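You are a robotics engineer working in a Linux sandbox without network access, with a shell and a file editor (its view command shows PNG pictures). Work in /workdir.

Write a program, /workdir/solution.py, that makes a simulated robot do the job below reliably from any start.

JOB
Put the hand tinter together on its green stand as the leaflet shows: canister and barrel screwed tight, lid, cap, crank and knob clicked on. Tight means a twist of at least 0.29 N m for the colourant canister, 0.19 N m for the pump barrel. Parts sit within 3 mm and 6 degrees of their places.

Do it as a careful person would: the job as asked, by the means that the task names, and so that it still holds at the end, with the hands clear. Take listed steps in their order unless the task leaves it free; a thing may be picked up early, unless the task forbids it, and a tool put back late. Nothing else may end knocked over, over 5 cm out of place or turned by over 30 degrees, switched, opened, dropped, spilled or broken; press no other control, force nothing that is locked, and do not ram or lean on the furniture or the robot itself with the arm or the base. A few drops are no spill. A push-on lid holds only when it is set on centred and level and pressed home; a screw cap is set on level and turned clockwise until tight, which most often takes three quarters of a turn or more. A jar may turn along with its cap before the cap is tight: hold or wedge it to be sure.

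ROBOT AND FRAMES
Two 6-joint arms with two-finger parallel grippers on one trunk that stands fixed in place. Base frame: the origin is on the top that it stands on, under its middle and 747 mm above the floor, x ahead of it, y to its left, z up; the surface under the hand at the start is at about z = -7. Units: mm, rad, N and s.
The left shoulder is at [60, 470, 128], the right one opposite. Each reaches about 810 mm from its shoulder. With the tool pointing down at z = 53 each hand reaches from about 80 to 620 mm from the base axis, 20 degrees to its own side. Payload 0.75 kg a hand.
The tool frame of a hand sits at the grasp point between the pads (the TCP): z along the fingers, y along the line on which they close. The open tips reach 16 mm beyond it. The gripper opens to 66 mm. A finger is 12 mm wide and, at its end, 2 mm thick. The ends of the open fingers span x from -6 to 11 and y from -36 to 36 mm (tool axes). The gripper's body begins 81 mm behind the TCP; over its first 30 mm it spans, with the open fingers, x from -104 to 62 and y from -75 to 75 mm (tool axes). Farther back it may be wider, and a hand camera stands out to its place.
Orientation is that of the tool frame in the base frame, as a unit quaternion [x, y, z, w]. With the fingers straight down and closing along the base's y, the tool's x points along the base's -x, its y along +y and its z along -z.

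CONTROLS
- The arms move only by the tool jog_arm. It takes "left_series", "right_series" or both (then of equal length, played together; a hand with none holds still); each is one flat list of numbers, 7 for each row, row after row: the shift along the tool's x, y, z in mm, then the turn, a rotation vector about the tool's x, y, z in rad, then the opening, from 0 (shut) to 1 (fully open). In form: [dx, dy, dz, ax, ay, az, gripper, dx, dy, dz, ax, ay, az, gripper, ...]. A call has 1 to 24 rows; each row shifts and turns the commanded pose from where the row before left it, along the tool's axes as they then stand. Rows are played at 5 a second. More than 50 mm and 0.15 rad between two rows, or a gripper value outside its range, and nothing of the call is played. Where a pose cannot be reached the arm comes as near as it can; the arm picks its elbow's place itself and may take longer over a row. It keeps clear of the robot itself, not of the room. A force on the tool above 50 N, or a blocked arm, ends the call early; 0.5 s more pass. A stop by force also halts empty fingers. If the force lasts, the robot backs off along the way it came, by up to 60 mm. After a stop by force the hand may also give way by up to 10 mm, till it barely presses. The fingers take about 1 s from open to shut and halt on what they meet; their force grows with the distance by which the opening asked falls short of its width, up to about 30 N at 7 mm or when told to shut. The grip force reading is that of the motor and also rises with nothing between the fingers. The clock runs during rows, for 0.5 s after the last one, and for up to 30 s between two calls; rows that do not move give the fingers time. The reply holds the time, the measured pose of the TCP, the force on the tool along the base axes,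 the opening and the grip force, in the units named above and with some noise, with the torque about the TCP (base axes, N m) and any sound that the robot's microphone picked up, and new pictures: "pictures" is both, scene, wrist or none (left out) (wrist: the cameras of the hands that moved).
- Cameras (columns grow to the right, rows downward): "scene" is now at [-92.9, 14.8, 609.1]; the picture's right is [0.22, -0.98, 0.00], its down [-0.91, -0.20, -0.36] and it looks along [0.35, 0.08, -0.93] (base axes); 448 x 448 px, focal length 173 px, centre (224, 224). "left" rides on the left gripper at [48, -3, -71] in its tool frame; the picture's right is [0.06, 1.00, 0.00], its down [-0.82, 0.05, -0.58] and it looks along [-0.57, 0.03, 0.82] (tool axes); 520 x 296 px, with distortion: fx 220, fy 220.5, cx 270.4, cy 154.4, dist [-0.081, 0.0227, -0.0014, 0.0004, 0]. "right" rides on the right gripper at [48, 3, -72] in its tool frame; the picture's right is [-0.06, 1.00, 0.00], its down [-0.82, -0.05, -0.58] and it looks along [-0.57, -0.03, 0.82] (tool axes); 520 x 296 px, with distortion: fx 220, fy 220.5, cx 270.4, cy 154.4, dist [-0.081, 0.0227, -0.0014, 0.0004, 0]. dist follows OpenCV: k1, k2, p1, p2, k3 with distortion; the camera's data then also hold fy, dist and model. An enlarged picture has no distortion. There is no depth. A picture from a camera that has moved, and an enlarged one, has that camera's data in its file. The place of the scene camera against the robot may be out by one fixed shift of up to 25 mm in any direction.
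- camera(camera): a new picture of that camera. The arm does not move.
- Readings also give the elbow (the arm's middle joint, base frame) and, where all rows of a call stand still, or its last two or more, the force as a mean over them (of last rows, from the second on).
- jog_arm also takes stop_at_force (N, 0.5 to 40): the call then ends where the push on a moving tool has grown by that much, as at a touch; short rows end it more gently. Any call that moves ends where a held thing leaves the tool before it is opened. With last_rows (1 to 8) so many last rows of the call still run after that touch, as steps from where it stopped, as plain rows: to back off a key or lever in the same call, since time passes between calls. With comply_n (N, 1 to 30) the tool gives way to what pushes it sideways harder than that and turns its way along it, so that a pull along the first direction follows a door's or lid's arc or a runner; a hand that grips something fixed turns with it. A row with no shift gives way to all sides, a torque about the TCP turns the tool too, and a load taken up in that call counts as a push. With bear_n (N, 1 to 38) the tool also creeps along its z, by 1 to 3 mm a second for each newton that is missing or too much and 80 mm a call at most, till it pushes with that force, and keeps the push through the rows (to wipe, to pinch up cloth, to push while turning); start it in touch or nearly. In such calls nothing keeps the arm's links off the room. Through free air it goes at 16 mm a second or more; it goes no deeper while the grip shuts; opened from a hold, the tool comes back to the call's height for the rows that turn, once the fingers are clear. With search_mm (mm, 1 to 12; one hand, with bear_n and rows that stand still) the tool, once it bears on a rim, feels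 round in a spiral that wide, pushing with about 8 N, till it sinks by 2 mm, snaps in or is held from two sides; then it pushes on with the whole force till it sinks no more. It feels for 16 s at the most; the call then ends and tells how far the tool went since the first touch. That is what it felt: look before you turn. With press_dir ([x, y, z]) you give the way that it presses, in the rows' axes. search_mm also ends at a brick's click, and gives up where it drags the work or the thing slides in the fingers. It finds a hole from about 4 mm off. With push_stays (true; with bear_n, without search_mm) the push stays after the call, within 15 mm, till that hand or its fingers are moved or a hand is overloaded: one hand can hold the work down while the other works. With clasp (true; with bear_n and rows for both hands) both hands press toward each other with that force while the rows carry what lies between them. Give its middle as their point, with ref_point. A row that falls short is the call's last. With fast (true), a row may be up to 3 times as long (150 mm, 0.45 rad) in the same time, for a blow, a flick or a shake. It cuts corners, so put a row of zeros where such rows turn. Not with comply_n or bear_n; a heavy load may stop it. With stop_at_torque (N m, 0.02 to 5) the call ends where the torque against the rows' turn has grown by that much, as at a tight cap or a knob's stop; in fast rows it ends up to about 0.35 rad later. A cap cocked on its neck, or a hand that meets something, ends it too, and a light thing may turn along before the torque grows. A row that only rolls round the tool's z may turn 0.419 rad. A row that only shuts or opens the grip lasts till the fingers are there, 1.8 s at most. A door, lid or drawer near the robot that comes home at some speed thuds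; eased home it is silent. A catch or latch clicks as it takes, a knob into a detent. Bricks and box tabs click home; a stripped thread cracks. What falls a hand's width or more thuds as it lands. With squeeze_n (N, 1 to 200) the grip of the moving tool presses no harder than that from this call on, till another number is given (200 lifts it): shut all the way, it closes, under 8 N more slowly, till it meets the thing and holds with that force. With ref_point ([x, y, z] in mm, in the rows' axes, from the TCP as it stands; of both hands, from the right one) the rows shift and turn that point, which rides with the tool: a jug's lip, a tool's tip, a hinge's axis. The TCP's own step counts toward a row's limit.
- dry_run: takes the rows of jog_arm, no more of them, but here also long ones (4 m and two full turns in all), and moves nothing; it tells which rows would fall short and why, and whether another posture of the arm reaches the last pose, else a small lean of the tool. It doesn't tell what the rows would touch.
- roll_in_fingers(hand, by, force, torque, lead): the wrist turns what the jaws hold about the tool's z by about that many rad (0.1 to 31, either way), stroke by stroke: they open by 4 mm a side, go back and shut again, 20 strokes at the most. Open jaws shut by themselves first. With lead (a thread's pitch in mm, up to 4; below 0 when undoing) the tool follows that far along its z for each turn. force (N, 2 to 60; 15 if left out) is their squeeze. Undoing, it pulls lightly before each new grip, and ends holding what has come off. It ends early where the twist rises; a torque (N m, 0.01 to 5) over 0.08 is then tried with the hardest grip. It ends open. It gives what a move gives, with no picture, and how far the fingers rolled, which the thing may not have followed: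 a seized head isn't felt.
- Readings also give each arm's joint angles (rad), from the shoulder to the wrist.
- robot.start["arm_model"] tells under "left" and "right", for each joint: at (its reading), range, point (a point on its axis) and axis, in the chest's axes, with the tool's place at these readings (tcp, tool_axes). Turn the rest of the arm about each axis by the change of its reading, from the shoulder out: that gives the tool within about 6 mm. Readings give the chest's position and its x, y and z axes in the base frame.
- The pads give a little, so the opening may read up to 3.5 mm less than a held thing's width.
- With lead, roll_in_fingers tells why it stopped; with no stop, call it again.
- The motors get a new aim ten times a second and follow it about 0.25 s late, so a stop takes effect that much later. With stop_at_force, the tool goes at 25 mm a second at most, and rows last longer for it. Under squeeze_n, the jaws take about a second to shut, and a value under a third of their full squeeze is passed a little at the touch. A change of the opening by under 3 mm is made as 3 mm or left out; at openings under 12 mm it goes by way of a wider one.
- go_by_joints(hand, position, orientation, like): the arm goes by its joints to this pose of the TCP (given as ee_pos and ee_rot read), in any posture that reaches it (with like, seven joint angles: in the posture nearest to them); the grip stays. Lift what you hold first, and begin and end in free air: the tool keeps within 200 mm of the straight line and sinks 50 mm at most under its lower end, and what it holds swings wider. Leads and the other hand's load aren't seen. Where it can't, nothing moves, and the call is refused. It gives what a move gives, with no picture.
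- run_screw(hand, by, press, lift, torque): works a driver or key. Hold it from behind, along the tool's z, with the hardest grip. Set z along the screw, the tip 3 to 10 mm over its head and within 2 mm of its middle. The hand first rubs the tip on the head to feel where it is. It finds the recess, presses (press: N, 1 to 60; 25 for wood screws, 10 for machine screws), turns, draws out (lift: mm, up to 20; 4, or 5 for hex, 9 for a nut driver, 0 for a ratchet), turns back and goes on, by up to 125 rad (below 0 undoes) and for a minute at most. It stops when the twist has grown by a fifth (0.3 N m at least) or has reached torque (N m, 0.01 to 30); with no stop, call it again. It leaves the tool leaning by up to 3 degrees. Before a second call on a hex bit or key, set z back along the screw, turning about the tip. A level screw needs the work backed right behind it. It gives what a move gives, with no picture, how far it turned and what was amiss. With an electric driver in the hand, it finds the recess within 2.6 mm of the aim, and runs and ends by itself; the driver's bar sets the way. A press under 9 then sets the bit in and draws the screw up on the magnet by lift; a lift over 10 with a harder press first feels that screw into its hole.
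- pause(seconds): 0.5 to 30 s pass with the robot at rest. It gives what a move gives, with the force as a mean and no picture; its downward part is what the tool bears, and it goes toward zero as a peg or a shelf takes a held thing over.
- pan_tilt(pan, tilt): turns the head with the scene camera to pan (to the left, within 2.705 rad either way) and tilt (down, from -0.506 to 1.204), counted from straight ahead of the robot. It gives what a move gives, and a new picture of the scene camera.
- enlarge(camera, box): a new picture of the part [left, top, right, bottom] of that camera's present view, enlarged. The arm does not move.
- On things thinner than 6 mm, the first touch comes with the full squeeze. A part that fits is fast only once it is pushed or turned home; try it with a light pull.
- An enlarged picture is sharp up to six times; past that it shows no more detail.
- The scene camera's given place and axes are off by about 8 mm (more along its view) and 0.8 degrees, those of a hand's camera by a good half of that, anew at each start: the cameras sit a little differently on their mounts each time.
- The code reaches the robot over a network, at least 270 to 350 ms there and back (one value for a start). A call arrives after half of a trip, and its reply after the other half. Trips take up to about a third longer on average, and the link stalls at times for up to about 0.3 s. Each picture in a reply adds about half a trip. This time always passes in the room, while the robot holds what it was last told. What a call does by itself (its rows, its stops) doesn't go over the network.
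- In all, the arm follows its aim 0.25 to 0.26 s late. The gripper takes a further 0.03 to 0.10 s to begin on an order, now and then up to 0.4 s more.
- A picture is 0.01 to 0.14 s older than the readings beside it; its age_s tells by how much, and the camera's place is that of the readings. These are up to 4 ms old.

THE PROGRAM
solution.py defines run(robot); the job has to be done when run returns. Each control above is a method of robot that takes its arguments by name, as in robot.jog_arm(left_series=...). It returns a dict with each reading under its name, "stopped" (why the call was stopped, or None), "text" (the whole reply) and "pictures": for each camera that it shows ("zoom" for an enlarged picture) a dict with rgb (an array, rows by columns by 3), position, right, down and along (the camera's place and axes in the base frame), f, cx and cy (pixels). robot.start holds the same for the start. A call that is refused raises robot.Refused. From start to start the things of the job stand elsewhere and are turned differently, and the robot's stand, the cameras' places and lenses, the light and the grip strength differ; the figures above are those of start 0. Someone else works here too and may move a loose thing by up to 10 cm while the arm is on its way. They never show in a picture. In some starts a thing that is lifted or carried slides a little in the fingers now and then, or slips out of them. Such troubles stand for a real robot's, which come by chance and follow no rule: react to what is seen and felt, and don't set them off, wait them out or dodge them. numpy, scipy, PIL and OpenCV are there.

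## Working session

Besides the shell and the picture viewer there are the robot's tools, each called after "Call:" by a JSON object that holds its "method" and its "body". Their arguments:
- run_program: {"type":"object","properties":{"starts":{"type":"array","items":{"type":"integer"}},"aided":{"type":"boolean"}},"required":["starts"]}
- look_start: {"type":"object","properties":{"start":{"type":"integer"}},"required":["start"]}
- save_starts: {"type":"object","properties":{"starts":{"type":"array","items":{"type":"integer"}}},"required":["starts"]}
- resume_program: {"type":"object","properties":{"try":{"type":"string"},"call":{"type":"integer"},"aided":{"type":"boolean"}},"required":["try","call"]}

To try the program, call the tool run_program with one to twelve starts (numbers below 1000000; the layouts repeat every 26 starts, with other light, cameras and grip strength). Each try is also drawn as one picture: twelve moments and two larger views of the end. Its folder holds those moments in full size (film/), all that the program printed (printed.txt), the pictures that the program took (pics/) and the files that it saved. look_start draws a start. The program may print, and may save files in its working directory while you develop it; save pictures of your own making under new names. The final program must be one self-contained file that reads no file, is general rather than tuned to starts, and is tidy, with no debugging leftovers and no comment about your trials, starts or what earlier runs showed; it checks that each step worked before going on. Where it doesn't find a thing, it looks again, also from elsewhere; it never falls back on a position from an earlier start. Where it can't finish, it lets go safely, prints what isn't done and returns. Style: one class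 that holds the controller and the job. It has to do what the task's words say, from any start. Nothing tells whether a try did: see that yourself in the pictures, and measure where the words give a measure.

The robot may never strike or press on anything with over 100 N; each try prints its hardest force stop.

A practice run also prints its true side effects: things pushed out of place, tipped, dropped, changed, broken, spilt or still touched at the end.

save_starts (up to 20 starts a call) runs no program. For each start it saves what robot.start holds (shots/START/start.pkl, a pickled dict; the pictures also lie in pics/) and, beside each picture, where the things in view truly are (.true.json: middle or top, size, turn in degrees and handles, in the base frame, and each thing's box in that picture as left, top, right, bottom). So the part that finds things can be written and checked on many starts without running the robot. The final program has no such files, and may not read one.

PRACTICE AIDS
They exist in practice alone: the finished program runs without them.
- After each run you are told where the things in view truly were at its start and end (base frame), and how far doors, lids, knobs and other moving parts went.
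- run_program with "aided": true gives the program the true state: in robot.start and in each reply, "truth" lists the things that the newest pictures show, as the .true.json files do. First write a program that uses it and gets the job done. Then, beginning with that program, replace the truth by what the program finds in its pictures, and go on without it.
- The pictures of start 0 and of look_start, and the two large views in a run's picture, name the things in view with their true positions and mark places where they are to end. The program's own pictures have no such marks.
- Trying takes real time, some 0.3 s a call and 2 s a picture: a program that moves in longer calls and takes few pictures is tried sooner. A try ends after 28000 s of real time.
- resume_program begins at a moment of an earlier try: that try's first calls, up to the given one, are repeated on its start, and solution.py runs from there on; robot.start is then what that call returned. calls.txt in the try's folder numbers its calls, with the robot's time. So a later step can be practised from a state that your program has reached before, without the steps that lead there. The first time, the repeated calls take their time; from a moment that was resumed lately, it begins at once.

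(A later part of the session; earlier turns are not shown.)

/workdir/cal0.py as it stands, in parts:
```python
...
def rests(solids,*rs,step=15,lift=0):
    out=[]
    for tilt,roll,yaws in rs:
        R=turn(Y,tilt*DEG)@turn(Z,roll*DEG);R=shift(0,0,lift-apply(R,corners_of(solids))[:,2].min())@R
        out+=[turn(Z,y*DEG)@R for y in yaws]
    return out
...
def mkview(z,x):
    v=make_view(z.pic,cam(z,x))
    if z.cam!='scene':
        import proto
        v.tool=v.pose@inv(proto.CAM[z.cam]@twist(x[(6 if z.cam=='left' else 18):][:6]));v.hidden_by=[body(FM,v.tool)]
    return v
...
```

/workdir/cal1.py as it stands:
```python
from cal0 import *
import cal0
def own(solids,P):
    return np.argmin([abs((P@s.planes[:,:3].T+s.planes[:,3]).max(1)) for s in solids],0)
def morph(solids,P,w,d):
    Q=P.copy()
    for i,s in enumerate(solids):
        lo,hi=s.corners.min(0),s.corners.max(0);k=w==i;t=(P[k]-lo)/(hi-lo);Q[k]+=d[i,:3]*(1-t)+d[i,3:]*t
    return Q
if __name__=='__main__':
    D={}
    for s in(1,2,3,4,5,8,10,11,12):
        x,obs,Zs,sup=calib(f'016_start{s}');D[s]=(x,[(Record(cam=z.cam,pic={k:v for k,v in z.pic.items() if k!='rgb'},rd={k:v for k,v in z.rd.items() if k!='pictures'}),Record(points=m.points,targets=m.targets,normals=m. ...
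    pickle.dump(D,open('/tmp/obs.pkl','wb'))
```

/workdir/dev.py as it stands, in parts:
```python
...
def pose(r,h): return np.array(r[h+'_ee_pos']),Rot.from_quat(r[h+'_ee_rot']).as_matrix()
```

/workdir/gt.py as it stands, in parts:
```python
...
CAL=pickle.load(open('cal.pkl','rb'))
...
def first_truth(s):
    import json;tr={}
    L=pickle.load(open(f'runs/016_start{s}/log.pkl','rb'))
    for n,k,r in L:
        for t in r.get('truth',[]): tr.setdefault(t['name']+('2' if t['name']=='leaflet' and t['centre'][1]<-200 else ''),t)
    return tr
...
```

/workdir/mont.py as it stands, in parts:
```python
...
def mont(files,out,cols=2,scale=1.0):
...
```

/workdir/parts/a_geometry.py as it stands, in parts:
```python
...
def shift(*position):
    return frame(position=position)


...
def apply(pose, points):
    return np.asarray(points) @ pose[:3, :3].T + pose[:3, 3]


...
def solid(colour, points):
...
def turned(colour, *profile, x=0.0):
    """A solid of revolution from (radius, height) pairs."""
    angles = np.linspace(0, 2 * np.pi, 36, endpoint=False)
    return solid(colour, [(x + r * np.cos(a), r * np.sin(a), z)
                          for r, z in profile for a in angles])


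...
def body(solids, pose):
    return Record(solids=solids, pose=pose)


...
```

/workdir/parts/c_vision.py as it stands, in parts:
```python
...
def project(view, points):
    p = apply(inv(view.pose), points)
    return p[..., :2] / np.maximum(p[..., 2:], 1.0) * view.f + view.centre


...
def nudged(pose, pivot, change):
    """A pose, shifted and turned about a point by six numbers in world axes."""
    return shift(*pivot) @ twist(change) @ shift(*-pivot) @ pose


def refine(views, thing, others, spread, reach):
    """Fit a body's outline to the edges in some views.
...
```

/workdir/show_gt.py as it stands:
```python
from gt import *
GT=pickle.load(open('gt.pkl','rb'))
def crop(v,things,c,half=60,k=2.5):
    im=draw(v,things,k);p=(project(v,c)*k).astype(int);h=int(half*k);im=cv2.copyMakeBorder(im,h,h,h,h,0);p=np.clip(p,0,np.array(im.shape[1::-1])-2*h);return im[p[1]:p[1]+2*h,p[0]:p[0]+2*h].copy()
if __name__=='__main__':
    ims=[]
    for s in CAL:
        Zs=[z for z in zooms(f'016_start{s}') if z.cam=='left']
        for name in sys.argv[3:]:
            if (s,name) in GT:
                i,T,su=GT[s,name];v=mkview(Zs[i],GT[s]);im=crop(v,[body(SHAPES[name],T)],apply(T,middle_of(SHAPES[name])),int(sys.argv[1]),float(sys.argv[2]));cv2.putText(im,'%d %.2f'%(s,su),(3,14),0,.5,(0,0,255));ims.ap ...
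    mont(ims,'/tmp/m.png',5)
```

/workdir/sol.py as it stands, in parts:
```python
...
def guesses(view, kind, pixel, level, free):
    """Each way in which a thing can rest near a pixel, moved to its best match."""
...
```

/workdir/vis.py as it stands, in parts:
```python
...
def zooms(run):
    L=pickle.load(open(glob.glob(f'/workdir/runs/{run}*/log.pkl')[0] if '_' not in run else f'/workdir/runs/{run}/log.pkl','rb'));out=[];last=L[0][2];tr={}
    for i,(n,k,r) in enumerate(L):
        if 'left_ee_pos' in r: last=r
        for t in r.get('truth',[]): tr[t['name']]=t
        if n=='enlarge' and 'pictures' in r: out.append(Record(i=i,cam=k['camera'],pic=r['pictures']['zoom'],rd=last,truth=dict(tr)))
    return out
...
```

View /tmp/m.png

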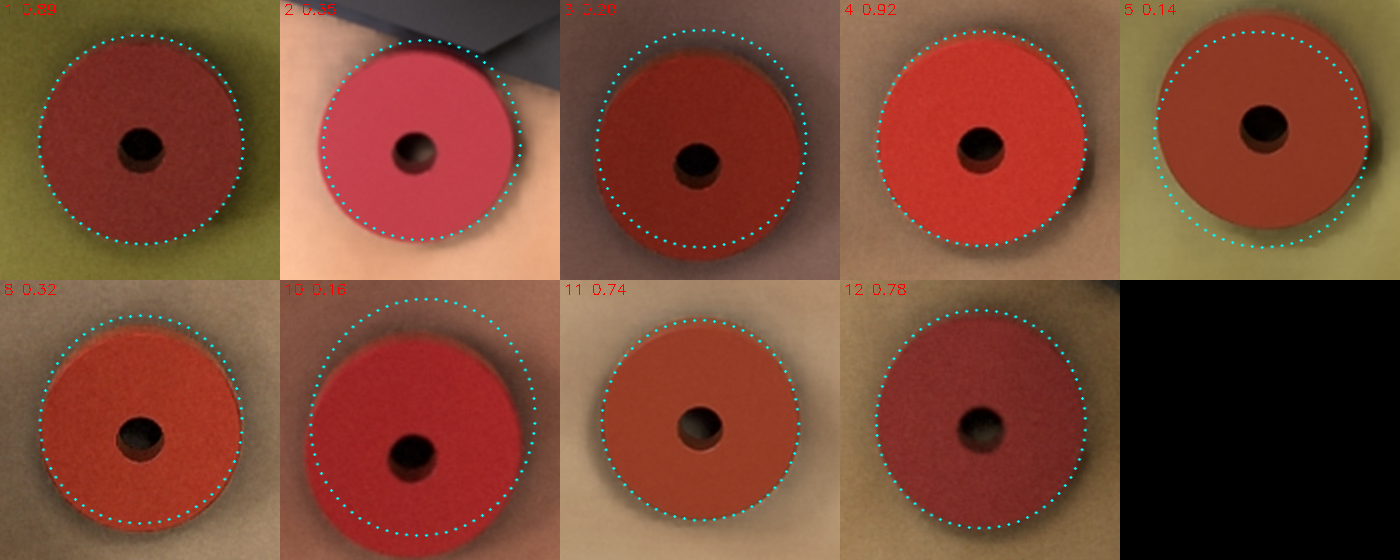

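```bash
cd /workdir && cat > /tmp/a.py <<'E'
import sys; sys.path.insert(0,'/workdir')
from show_gt import *
ims=[]
for s in(1,2,3,5,10,11):
    Zs=[z for z in zooms(f'016_start{s}') if z.cam=='left'];i=GT[s,'plunger'][0];ims.append(Zs[i].pic['rgb'][...,::-1])
    Zs=zooms(f'016_start{s}')[:6];c=np.array(first_truth(s)['pump plunger']['centre']);v=min((mkview(z,GT[s]) for z in Zs),key=lambda v:norm(project(v,c)-v.size/2));ims[-1]=np.hstack([ims[-1],cv2.resize(crop(v,[],c,110,2),(295,295))])
mont(ims,'/tmp/m.png',2)
E
python3 /tmp/a.py
```

```text
(no output)
```

View /tmp/m.png

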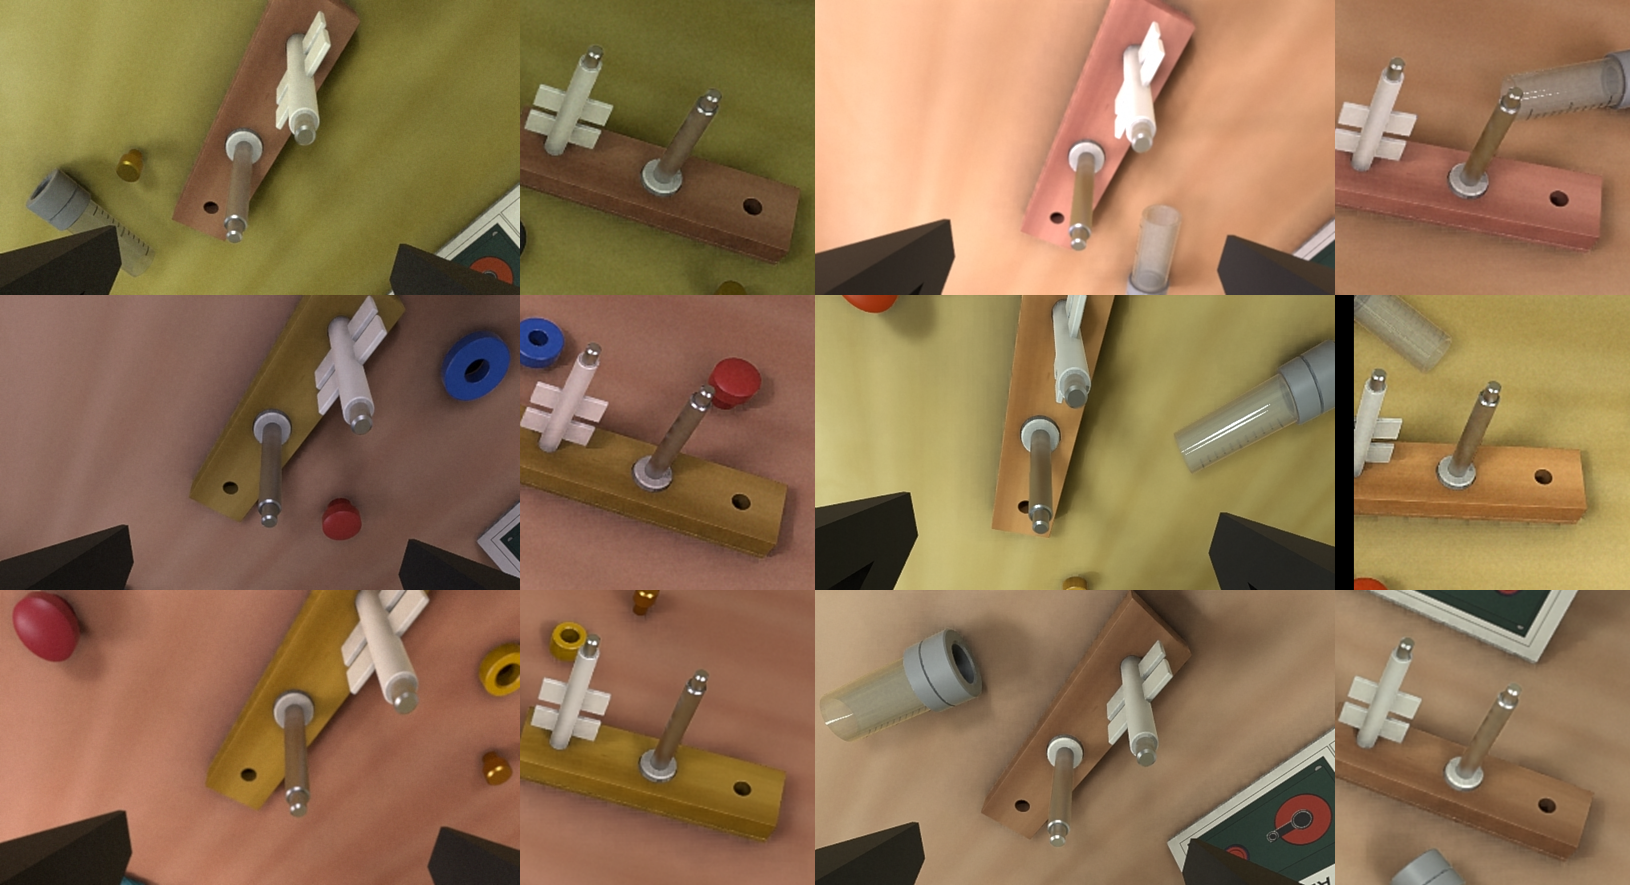

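```bash
cd /workdir && cat > dims1.py <<'E'
from show_gt import *
from cal1 import own,morph
def dimfit6(solids,fits,spread):
    n=6*len(solids);H=np.zeros((n,n));g=np.zeros(n)
    for f in fits:
        ms=f.matches;ws=[own(solids,m.points) for m in ms]
        def r(p): return np.concatenate([((project(m.view,apply(nudged(f.pose,f.pose[:3,3],p[:6]),morph(solids,m.points,w,p[6:].reshape(-1,6))))-m.targets)*m.normals).sum(1)*np.sqrt(m.weight) for m,w in zip(ms,ws)])
        r0=r(np.zeros(n+6));J=np.array([(r(e*1e-4)-r0)/1e-4 for e in np.eye(n+6)]).T
        A=J[:,:6];K=inv(A.T@A+np.diag(1/np.square(spread)))@A.T
        H+=J[:,6:].T@(J[:,6:]-A@K@J[:,6:]);g-=J[:,6:].T@(r0-A@K@r0)
    return np.linalg.solve(H+np.eye(n)*.5,g).reshape(-1,6)
def moved(solids,T): return [solid(s.colour,apply(T,s.corners)) for s in solids]
if __name__=='__main__':
    PAD=[turned('white', (4.5, 0), (6, 1.5), (6, 103)), turned('steel', (4, 103), (4, 112), (3, 113)),box('white', (-21, 21), (-1.5, 1.5), (27, 44)), box('white', (-21, 21), (-1.5, 1.5), (51, 68))]
    R=[box('wood',(-97,97),(-20,20),(0,16))]+moved(PAD,shift(-65,0,4))+moved(SHAPES['plunger'],shift(0,0,4))
    K=Record(solids=R,colour='white',patch=25,rests=rests(R,(0,0,range(-130,-50,4))));fits=[];ims=[]
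    for s in CAL:
        Zs=zooms(f'016_start{s}');c=np.array(first_truth(s)['pump plunger']['centre']);p=np.array(first_truth(s)['stirring paddle']['centre'])
        for v in(min((mkview(z,GT[s]) for z in Zs[:6]),key=lambda v:norm(project(v,c)-v.size/2)),mkview([z for z in Zs if z.cam=='left'][GT[s,'paddle'][0]],GT[s])):
            free=np.ones(v.rgb.shape[:2],np.float32)
            f=max((refine([v],body(R,T),[],[5,5,3,.01,.01,.1],4) for m,T in guesses(v,K,project(v,p),GT[s][32],free)[:2]),key=lambda f:f.support);fits.append(f);print(s,'%.2f'%f.support,f.pose[:3,3]-c)
            if len(ims)<6: ims.append(crop(v,[f],c+[0,20,0],130,2))
    print(dimfit6(R,fits,[10,10,2,.01,.01,.1]));mont(ims,'/tmp/m.png',3)
E
python3 dims1.py
```

```text
1 0.51 [  1.6  -5.2 -56.5]
1 0.36 [  3.6  -2.  -57.3]
2 0.61 [ -0.1  -1.3 -56.5]
2 0.50 [  6.4  -3.3 -58.1]
3 0.58 [  3.2  -3.2 -58.2]
3 0.30 [  4.7 -11.8 -59.7]
4 0.56 [ -1.5  -4.3 -55.7]
4 0.48 [  0.1  -3.3 -56.2]
5 0.57 [  0.5   7.9 -57.1]
5 0.41 [  1.8   2.4 -59.7]
8 0.52 [  4.5  -1.4 -56.7]
8 0.37 [  2.  -10.6 -56.5]
10 0.55 [  9.7  -3.1 -59.2]
10 0.29 [  6.9 -15.5 -60.5]
11 0.48 [ -1.3   0.1 -55.5]
11 0.46 [  0.4  -3.5 -58.3]
12 0.21 [165.5  99.8 -57.5]
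12 0.37 [  0.4  -5.  -57.1]
[[ 0.1 -0.   0.   0.  -0.  -0. ]
 [-0.2 -0.   0.  -0.  -0.  -0.1]
 [ 0.   0.1 -0.  -0.   0.  -0.2]
 [-0.1 -0.1 -0.1 -0.1 -0.2 -0.1]
 [-0.1 -0.   0.6 -0.1 -0.1  0.6]
 [-0.  -0.1  0.   0.1  0.1 -0.1]
 [ 0.3  0.1 -0.   0.1  0.2 -0.3]
 [-0.   0.1 -0.  -0.1 -0.1 -0.1]]
```

View /tmp/m.png

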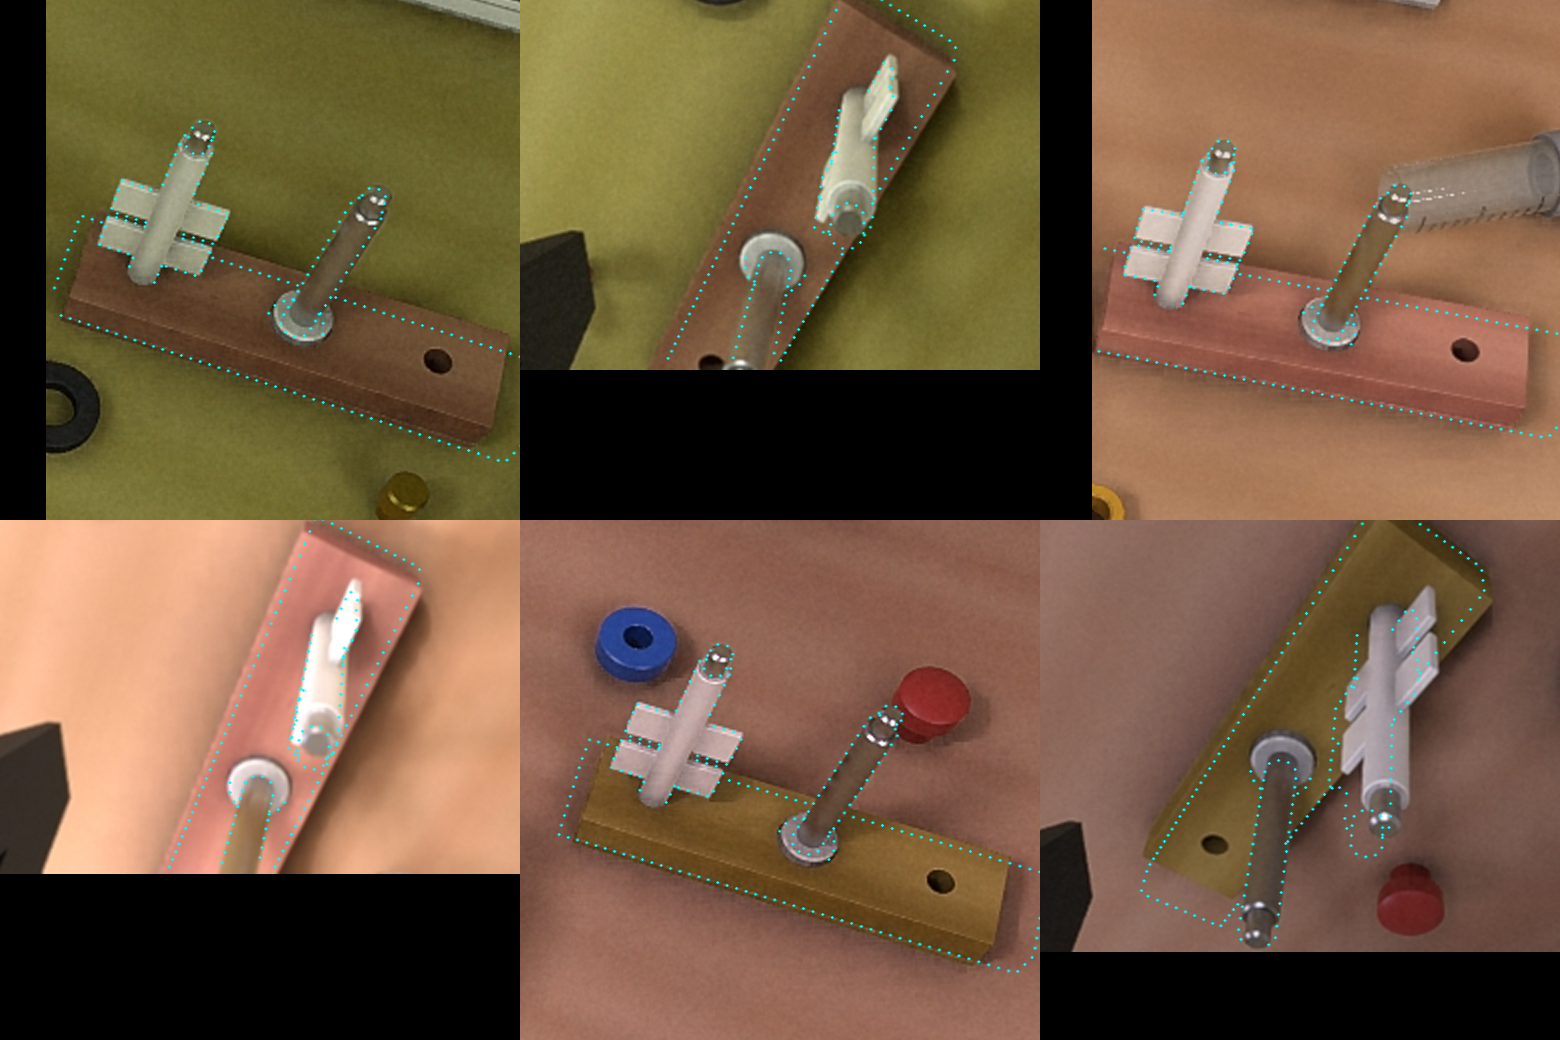

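```bash
cd /workdir && ls && cat build.sh && wc -l parts/*.py
```

```text
__pycache__
ba0.py
ba1.py
ba2.py
build.sh
cal.pkl
cal0.py
cal1.py
cal2.py
cal3.py
cal4.py
crank0.py
dev.py
dims0.py
dims1.py
err0.py
err1.py
fing.py
fing2.py
fit0.py
gt.pkl
gt.py
gt2.py
mech.py
mont.py
parts
pics
proto.py
runs
shots
show_gt.py
sol.py
solution.py
start0
vis.py
#!/bin/bash
cd /workdir; cat parts/[a-z]_*.py > sol.py; python3 -c "import sol"
  135 parts/a_geometry.py
   27 parts/b_models.py
  128 parts/c_vision.py
  120 parts/d_search.py
   49 parts/e_arm.py
  459 total
```

```bash
cd /workdir && cat parts/a_geometry.py parts/b_models.py parts/c_vision.py
```

```text
"""Assemble the hand tinter on its stand, in the order of its leaflet.

Every thing is modelled as a few coloured convex solids. The same models serve
to find things in pictures, to measure them by their outlines, and to keep the
hands clear of them. Units are mm, rad, N and s.
"""
from types import SimpleNamespace as Record

import cv2
import numpy as np
from numpy.linalg import inv, norm
from scipy.ndimage import gaussian_filter1d
from scipy.optimize import least_squares
from scipy.spatial import ConvexHull
from scipy.spatial.transform import Rotation

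DEG = np.pi / 180
X, Y, Z = np.eye(3)


# ---------------------------------------------------------------- poses

def frame(rotation=np.eye(3), position=(0, 0, 0)):
    pose = np.eye(4)
    pose[:3, :3], pose[:3, 3] = rotation, position
    return pose


def shift(*position):
    return frame(position=position)


def turn(axis, angle):
    """The pose that turns about a unit axis through the origin."""
    x, y, z = axis
    k = np.array([[0, -z, y], [z, 0, -x], [-y, x, 0]])
    return frame(np.eye(3) + np.sin(angle) * k + (1 - np.cos(angle)) * k @ k)


def twist(vector):
    """The pose of six numbers: a shift and a rotation vector."""
    return frame(Rotation.from_rotvec(vector[3:]).as_matrix(), vector[:3])


def untwist(pose):
    return np.r_[pose[:3, 3], Rotation.from_matrix(pose[:3, :3]).as_rotvec()]


def apply(pose, points):
    return np.asarray(points) @ pose[:3, :3].T + pose[:3, 3]


def unit(vector):
    return vector / np.maximum(norm(vector, axis=-1, keepdims=True), 1e-9)


def lean(pose):
    """The angle between a pose's z axis and straight up."""
    return np.arccos(np.clip(pose[2, 2], -1, 1))


def pointing(heading, tilt=0.0, roll=0.0):
    """A tool that points down, raised by tilt toward heading, then rolled."""
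    return turn(Z, heading) @ turn(Y, np.pi - tilt) @ turn(Z, roll)


# ---------------------------------------------------------------- solids

def solid(colour, points):
    hull = ConvexHull(points)
    corners = hull.points[hull.vertices]
    middle = (corners.min(0) + corners.max(0)) / 2
    return Record(colour=colour, corners=corners, middle=middle,
                  radius=norm(corners - middle, axis=1).max(),
                  planes=np.unique(hull.equations.round(5), axis=0))


def turned(colour, *profile, x=0.0):
    """A solid of revolution from (radius, height) pairs."""
    angles = np.linspace(0, 2 * np.pi, 36, endpoint=False)
    return solid(colour, [(x + r * np.cos(a), r * np.sin(a), z)
                          for r, z in profile for a in angles])


def box(colour, xs, ys, zs, bevel=0.0):
    insets = bevel * (1 - np.eye(3))
    return solid(colour, [(x, y, z) for i, j, k in insets for x in (xs[0] + i, xs[1] - i)
                          for y in (ys[0] + j, ys[1] - j) for z in (zs[0] + k, zs[1] - k)])


def body(solids, pose):
    return Record(solids=solids, pose=pose)


def corners_of(solids):
    return np.vstack([s.corners for s in solids])


def middle_of(solids):
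    corners = corners_of(solids)
    return (corners.min(0) + corners.max(0)) / 2


def cast(bodies, eye, rays, skip=None):
    """How far each ray runs to the first solid, and that solid's colour."""
    depth = np.full(len(rays), np.inf)
    colour = np.full(len(rays), '', object)
    for b in bodies:
        start, ways = apply(inv(b.pose), eye), rays @ b.pose[:3, :3]
        for s in b.solids:
            gap = s.middle - start
            near = np.flatnonzero(gap @ gap - (ways @ gap) ** 2 < s.radius ** 2)
            if s is skip or not len(near):
                continue
            slope = ways[near] @ s.planes[:, :3].T + 1e-12
            run = -(s.planes[:, :3] @ start + s.planes[:, 3]) / slope
            enter = np.where(slope < 0, run, -np.inf).max(1)
            leave = np.where(slope > 0, run, np.inf).min(1)
            first = (0 < enter) & (enter < leave) & (enter < depth[near])
            depth[near[first]], colour[near[first]] = enter[first], s.colour
    return depth, colour


def clearance(balls, bodies, enough=30.0):
    """The least gap between balls (x, y, z, radius) and bodies."""
    least = enough
    for b in bodies:
        points = apply(inv(b.pose), balls[:, :3])
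        for s in b.solids:
            near = norm(points - s.middle, axis=1) - balls[:, 3] < s.radius + least
            if near.any():
                gaps = (points[near] @ s.planes[:, :3].T + s.planes[:, 3]).max(1)
                least = min(least, (gaps - balls[near, 3]).min())
    return least


# ---------------------------------------------------------------- the things

# The stand's frame: on the table under the middle of the top plate, x toward the pump.
CANISTER_X, PUMP_X, DECK = -40.0, 45.0, 70.0
STAND = [box('green', (-90, 90), (-50, 60), (0, 6), 1.2), box('green', (-69.5, -5), (-20, 30), (3, 61), 1.5),
         box('green', (-85, 85), (-40, 40), (58, DECK), 1.5),
         turned('brass', (9, DECK), (9, 89.6), (8, 90.6), x=CANISTER_X),
         turned('brass', (9, DECK), (9, 80), (8, 81), x=PUMP_X)]
LEAFLET = [solid('white', [(x, y, z) for x, z in ((0, 0), (2, 0), (75, 263), (73, 264)) for y in (-210, 210)])]

SHAPES = {
    'seal': [turned('black', (18, 0), (19, 1), (19, 7), (18, 8))],
    'canister': [turned('grey', (27, 0), (28, 1), (28, 35)), turned('clear', (28, 35), (28, 105))],
    'paddle': [turned('white', (4.5, 0), (6, 1.5), (6, 103)), turned('steel', (4, 103), (4, 112), (3, 113)),
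               box('white', (-21, 21), (-1.5, 1.5), (22, 40)), box('white', (-21, 21), (-1.5, 1.5), (48, 66))],
    'lid': [turned('red', (23, 0), (24.5, 1.5), (24.5, 7)), turned('red', (28, 7), (29, 8), (29, 16), (28, 17))],
    'crank': [turned('black', (11, 0), (11, 15), (9, 17)), box('black', (0, 41), (-6, 6), (0, 5)),
              turned('black', (4.5, 5), (6, 12), (6, 23), (4, 27), x=35)],
    'valve': [turned('brass', (3.5, 0), (5, 1.5), (5, 13)), turned('brass', (8, 13), (8, 22.5), (6.5, 24))],
    'barrel': [turned('grey', (17, 0), (18, 1), (18, 30)), turned('clear', (15, 30), (15, 95))],
    'plunger': [turned('white', (10.5, 0), (11.5, 1), (11.5, 14)), turned('steel', (6, 14), (6, 96)),
                turned('steel', (4, 96), (4, 105), (3, 106))],
    'cap': [turned('blue', (10, 0), (11.5, 1.5), (11.5, 7)), turned('blue', (16, 7), (17, 8), (17, 16), (16, 17))],
    'collar': [turned('yellow', (11, 0), (12, 1), (12, 13), (11, 14))],
    'knob': [turned('red', (9, 0), (10, 1), (10, 12)), turned('red', (10, 12), (15, 15), (15, 23), (11, 26))],
}

# ---------------------------------------------------------------- pictures

def given_pose(picture):
    """The camera's pose as the robot states it."""
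    u, _, v = np.linalg.svd(np.array([picture[k] for k in ('right', 'down', 'along')]).T)
    return frame(u @ v, picture['position'])


def make_view(picture, pose):
    rgb = picture['rgb']
    return Record(rgb=rgb, tone=16 * np.sqrt(rgb.astype(np.float32) + 4), pose=pose, maps={},
                  f=picture['f'], centre=np.array([picture['cx'], picture['cy']]) - 0.5,
                  size=np.array(rgb.shape[1::-1]), hidden_by=[])


def project(view, points):
    p = apply(inv(view.pose), points)
    return p[..., :2] / np.maximum(p[..., 2:], 1.0) * view.f + view.centre


def rays_of(view, pixels):
    return unit(np.c_[(pixels - view.centre) / view.f, np.ones(len(pixels))] @ view.pose[:3, :3].T)


def pixels_per_mm(view, point):
    return view.f / max(apply(inv(view.pose), point)[2], 20.0)


def in_picture(view, pixels, margin=3):
    return np.all((pixels > margin) & (pixels < view.size - 1 - margin), axis=-1)


def outline(view, thing, others, step=4.0):
    """Points of a body's outline that show in a view, with outward normals."""
    eye, bodies = view.pose[:3, 3], [thing, *others, *view.hidden_by]
    points, normals, total = [np.zeros((0, 3))], [np.zeros((0, 2))], 0
    for s in thing.solids:
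        flat = project(view, apply(thing.pose, s.corners))
        ring = cv2.convexHull(flat.astype(np.float32), returnPoints=False)[:, 0]
        side = flat[np.roll(ring, -1)] - flat[ring]
        ends = np.r_[0, np.cumsum(norm(side, axis=1))]
        at = np.arange(step / 2, ends[-1], max(step, ends[-1] / 400))
        i = np.searchsorted(ends, at) - 1
        share = ((at - ends[i]) / (ends[i + 1] - ends[i]))[:, None]
        p = s.corners[ring[i]] * (1 - share) + s.corners[np.roll(ring, -1)[i]] * share
        n = unit(side[i, ::-1] * [1, -1])
        world = apply(thing.pose, p)
        pixels, far = project(view, world), norm(world - eye, axis=1)
        beyond = rays_of(view, pixels + 2 * n)
        depth, colour = cast([thing], eye, beyond, skip=s)
        own = (colour != s.colour) & (depth > far - 1.5)
        total += own.sum()
        own &= in_picture(view, pixels)
        for way in (beyond, rays_of(view, pixels - 2 * n)):
            depth, colour = cast(bodies[1:], eye, way[own])
            own[own] = (colour != s.colour) & (depth > far[own] - 1.5)
        points.append(p[own])
        normals.append(n[own])
    points = np.vstack(points)
    return Record(points=points, normals=np.vstack(normals), shown=len(points) / max(total, 1))


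def find_edges(view, pixels, normals, reach):
    """Along each normal: the offset to the likeliest edge, and its strength."""
    step = 0.5 if reach < 8 else 1.0
    offsets = np.arange(-reach - 3, reach + 3.01, step)
    profile = 0
    for aside in (-1.5, 0, 1.5):
        p = (pixels + aside * normals[:, ::-1] * [1, -1])[:, None] + normals[:, None] * offsets[:, None]
        profile = profile + cv2.remap(view.tone, p.astype(np.float32), None, cv2.INTER_LINEAR,
                                      borderMode=cv2.BORDER_REPLICATE) / 3
    slope = norm(gaussian_filter1d(profile, 1 / step, axis=1, order=1), axis=2) / step
    inner, at = slope[:, 1:-1], offsets[1:-1]
    peaks = (inner > slope[:, :-2]) & (inner >= slope[:, 2:]) & (abs(at) <= reach)
    merit = peaks * np.sqrt(inner) * np.exp(-0.5 * (at / reach) ** 2)
    best = merit.argmax(1)
    a, b, c = (slope[np.arange(len(best)), best + k] for k in range(3))
    return at[best] + step * (a - c) / (2 * np.minimum(a - 2 * b + c, -1e-6)), b * peaks.any(1)


def nudged(pose, pivot, change):
    """A pose, shifted and turned about a point by six numbers in world axes."""
    return shift(*pivot) @ twist(change) @ shift(*-pivot) @ pose


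def refine(views, thing, others, spread, reach):
    """Fit a body's outline to the edges in some views.

    spread is how far each of the six freedoms may be off, reach how far (mm)
    the edges may be from where the present pose puts them.
    """
    middle = middle_of(thing.solids)
    pivot, change, pose = apply(thing.pose, middle), np.zeros(6), thing.pose
    prior = np.diag(1 / np.square(spread))
    for share in (1, 0.7, 0.45, 0.25, 0.12, 0):
        matches = []
        for view in views:
            seen = outline(view, body(thing.solids, pose), others)
            if len(seen.points) < 8:
                continue
            scale = pixels_per_mm(view, pivot)
            width = max(2.5, 0.5 * scale, share * reach * scale)
            pixels = project(view, apply(pose, seen.points))
            offset, strength = find_edges(view, pixels, seen.normals, width)
            matches.append(Record(view=view, **vars(seen), strength=strength, width=width, scale=scale,
                                  targets=pixels + offset[:, None] * seen.normals))
        if not matches:
            return Record(solids=thing.solids, pose=thing.pose, support=0.0, shown=0.0, strain=0.0, matches=[])
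        for _ in range(3):
            stiffness, pull = prior.copy(), -prior @ change
            for m in matches:
                world = apply(pose, m.points)
                pixels = project(m.view, world)
                m.error = ((m.targets - pixels) * m.normals).sum(1)
                by_shift = np.stack([((project(m.view, world + 0.01 * a) - pixels) * m.normals).sum(1)
                                     for a in (X, Y, Z)], 1) / 0.01
                rate = np.c_[by_shift, np.cross(world - pivot - change[:3], by_shift)]
                m.weight = np.minimum(m.strength / 6, 1) / (1 + (m.error / (0.3 * m.width)) ** 2) ** 2
                weight = m.weight * min(1, 40 / len(world)) / (0.25 * m.width) ** 2
                stiffness += rate.T @ (rate * weight[:, None])
                pull += rate.T @ (m.error * weight)
            change = change + np.linalg.solve(stiffness, pull)
            pose = nudged(thing.pose, pivot, change)
    agree = [np.clip(m.strength / 3 - 0.4, 0, 1) * np.exp(-(m.error / (0.45 * m.width)) ** 2) for m in matches]
    return Record(solids=thing.solids, pose=pose, support=np.concatenate(agree).mean(),
                  shown=max(m.shown for m in matches), strain=change @ prior @ change, matches=matches)
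```

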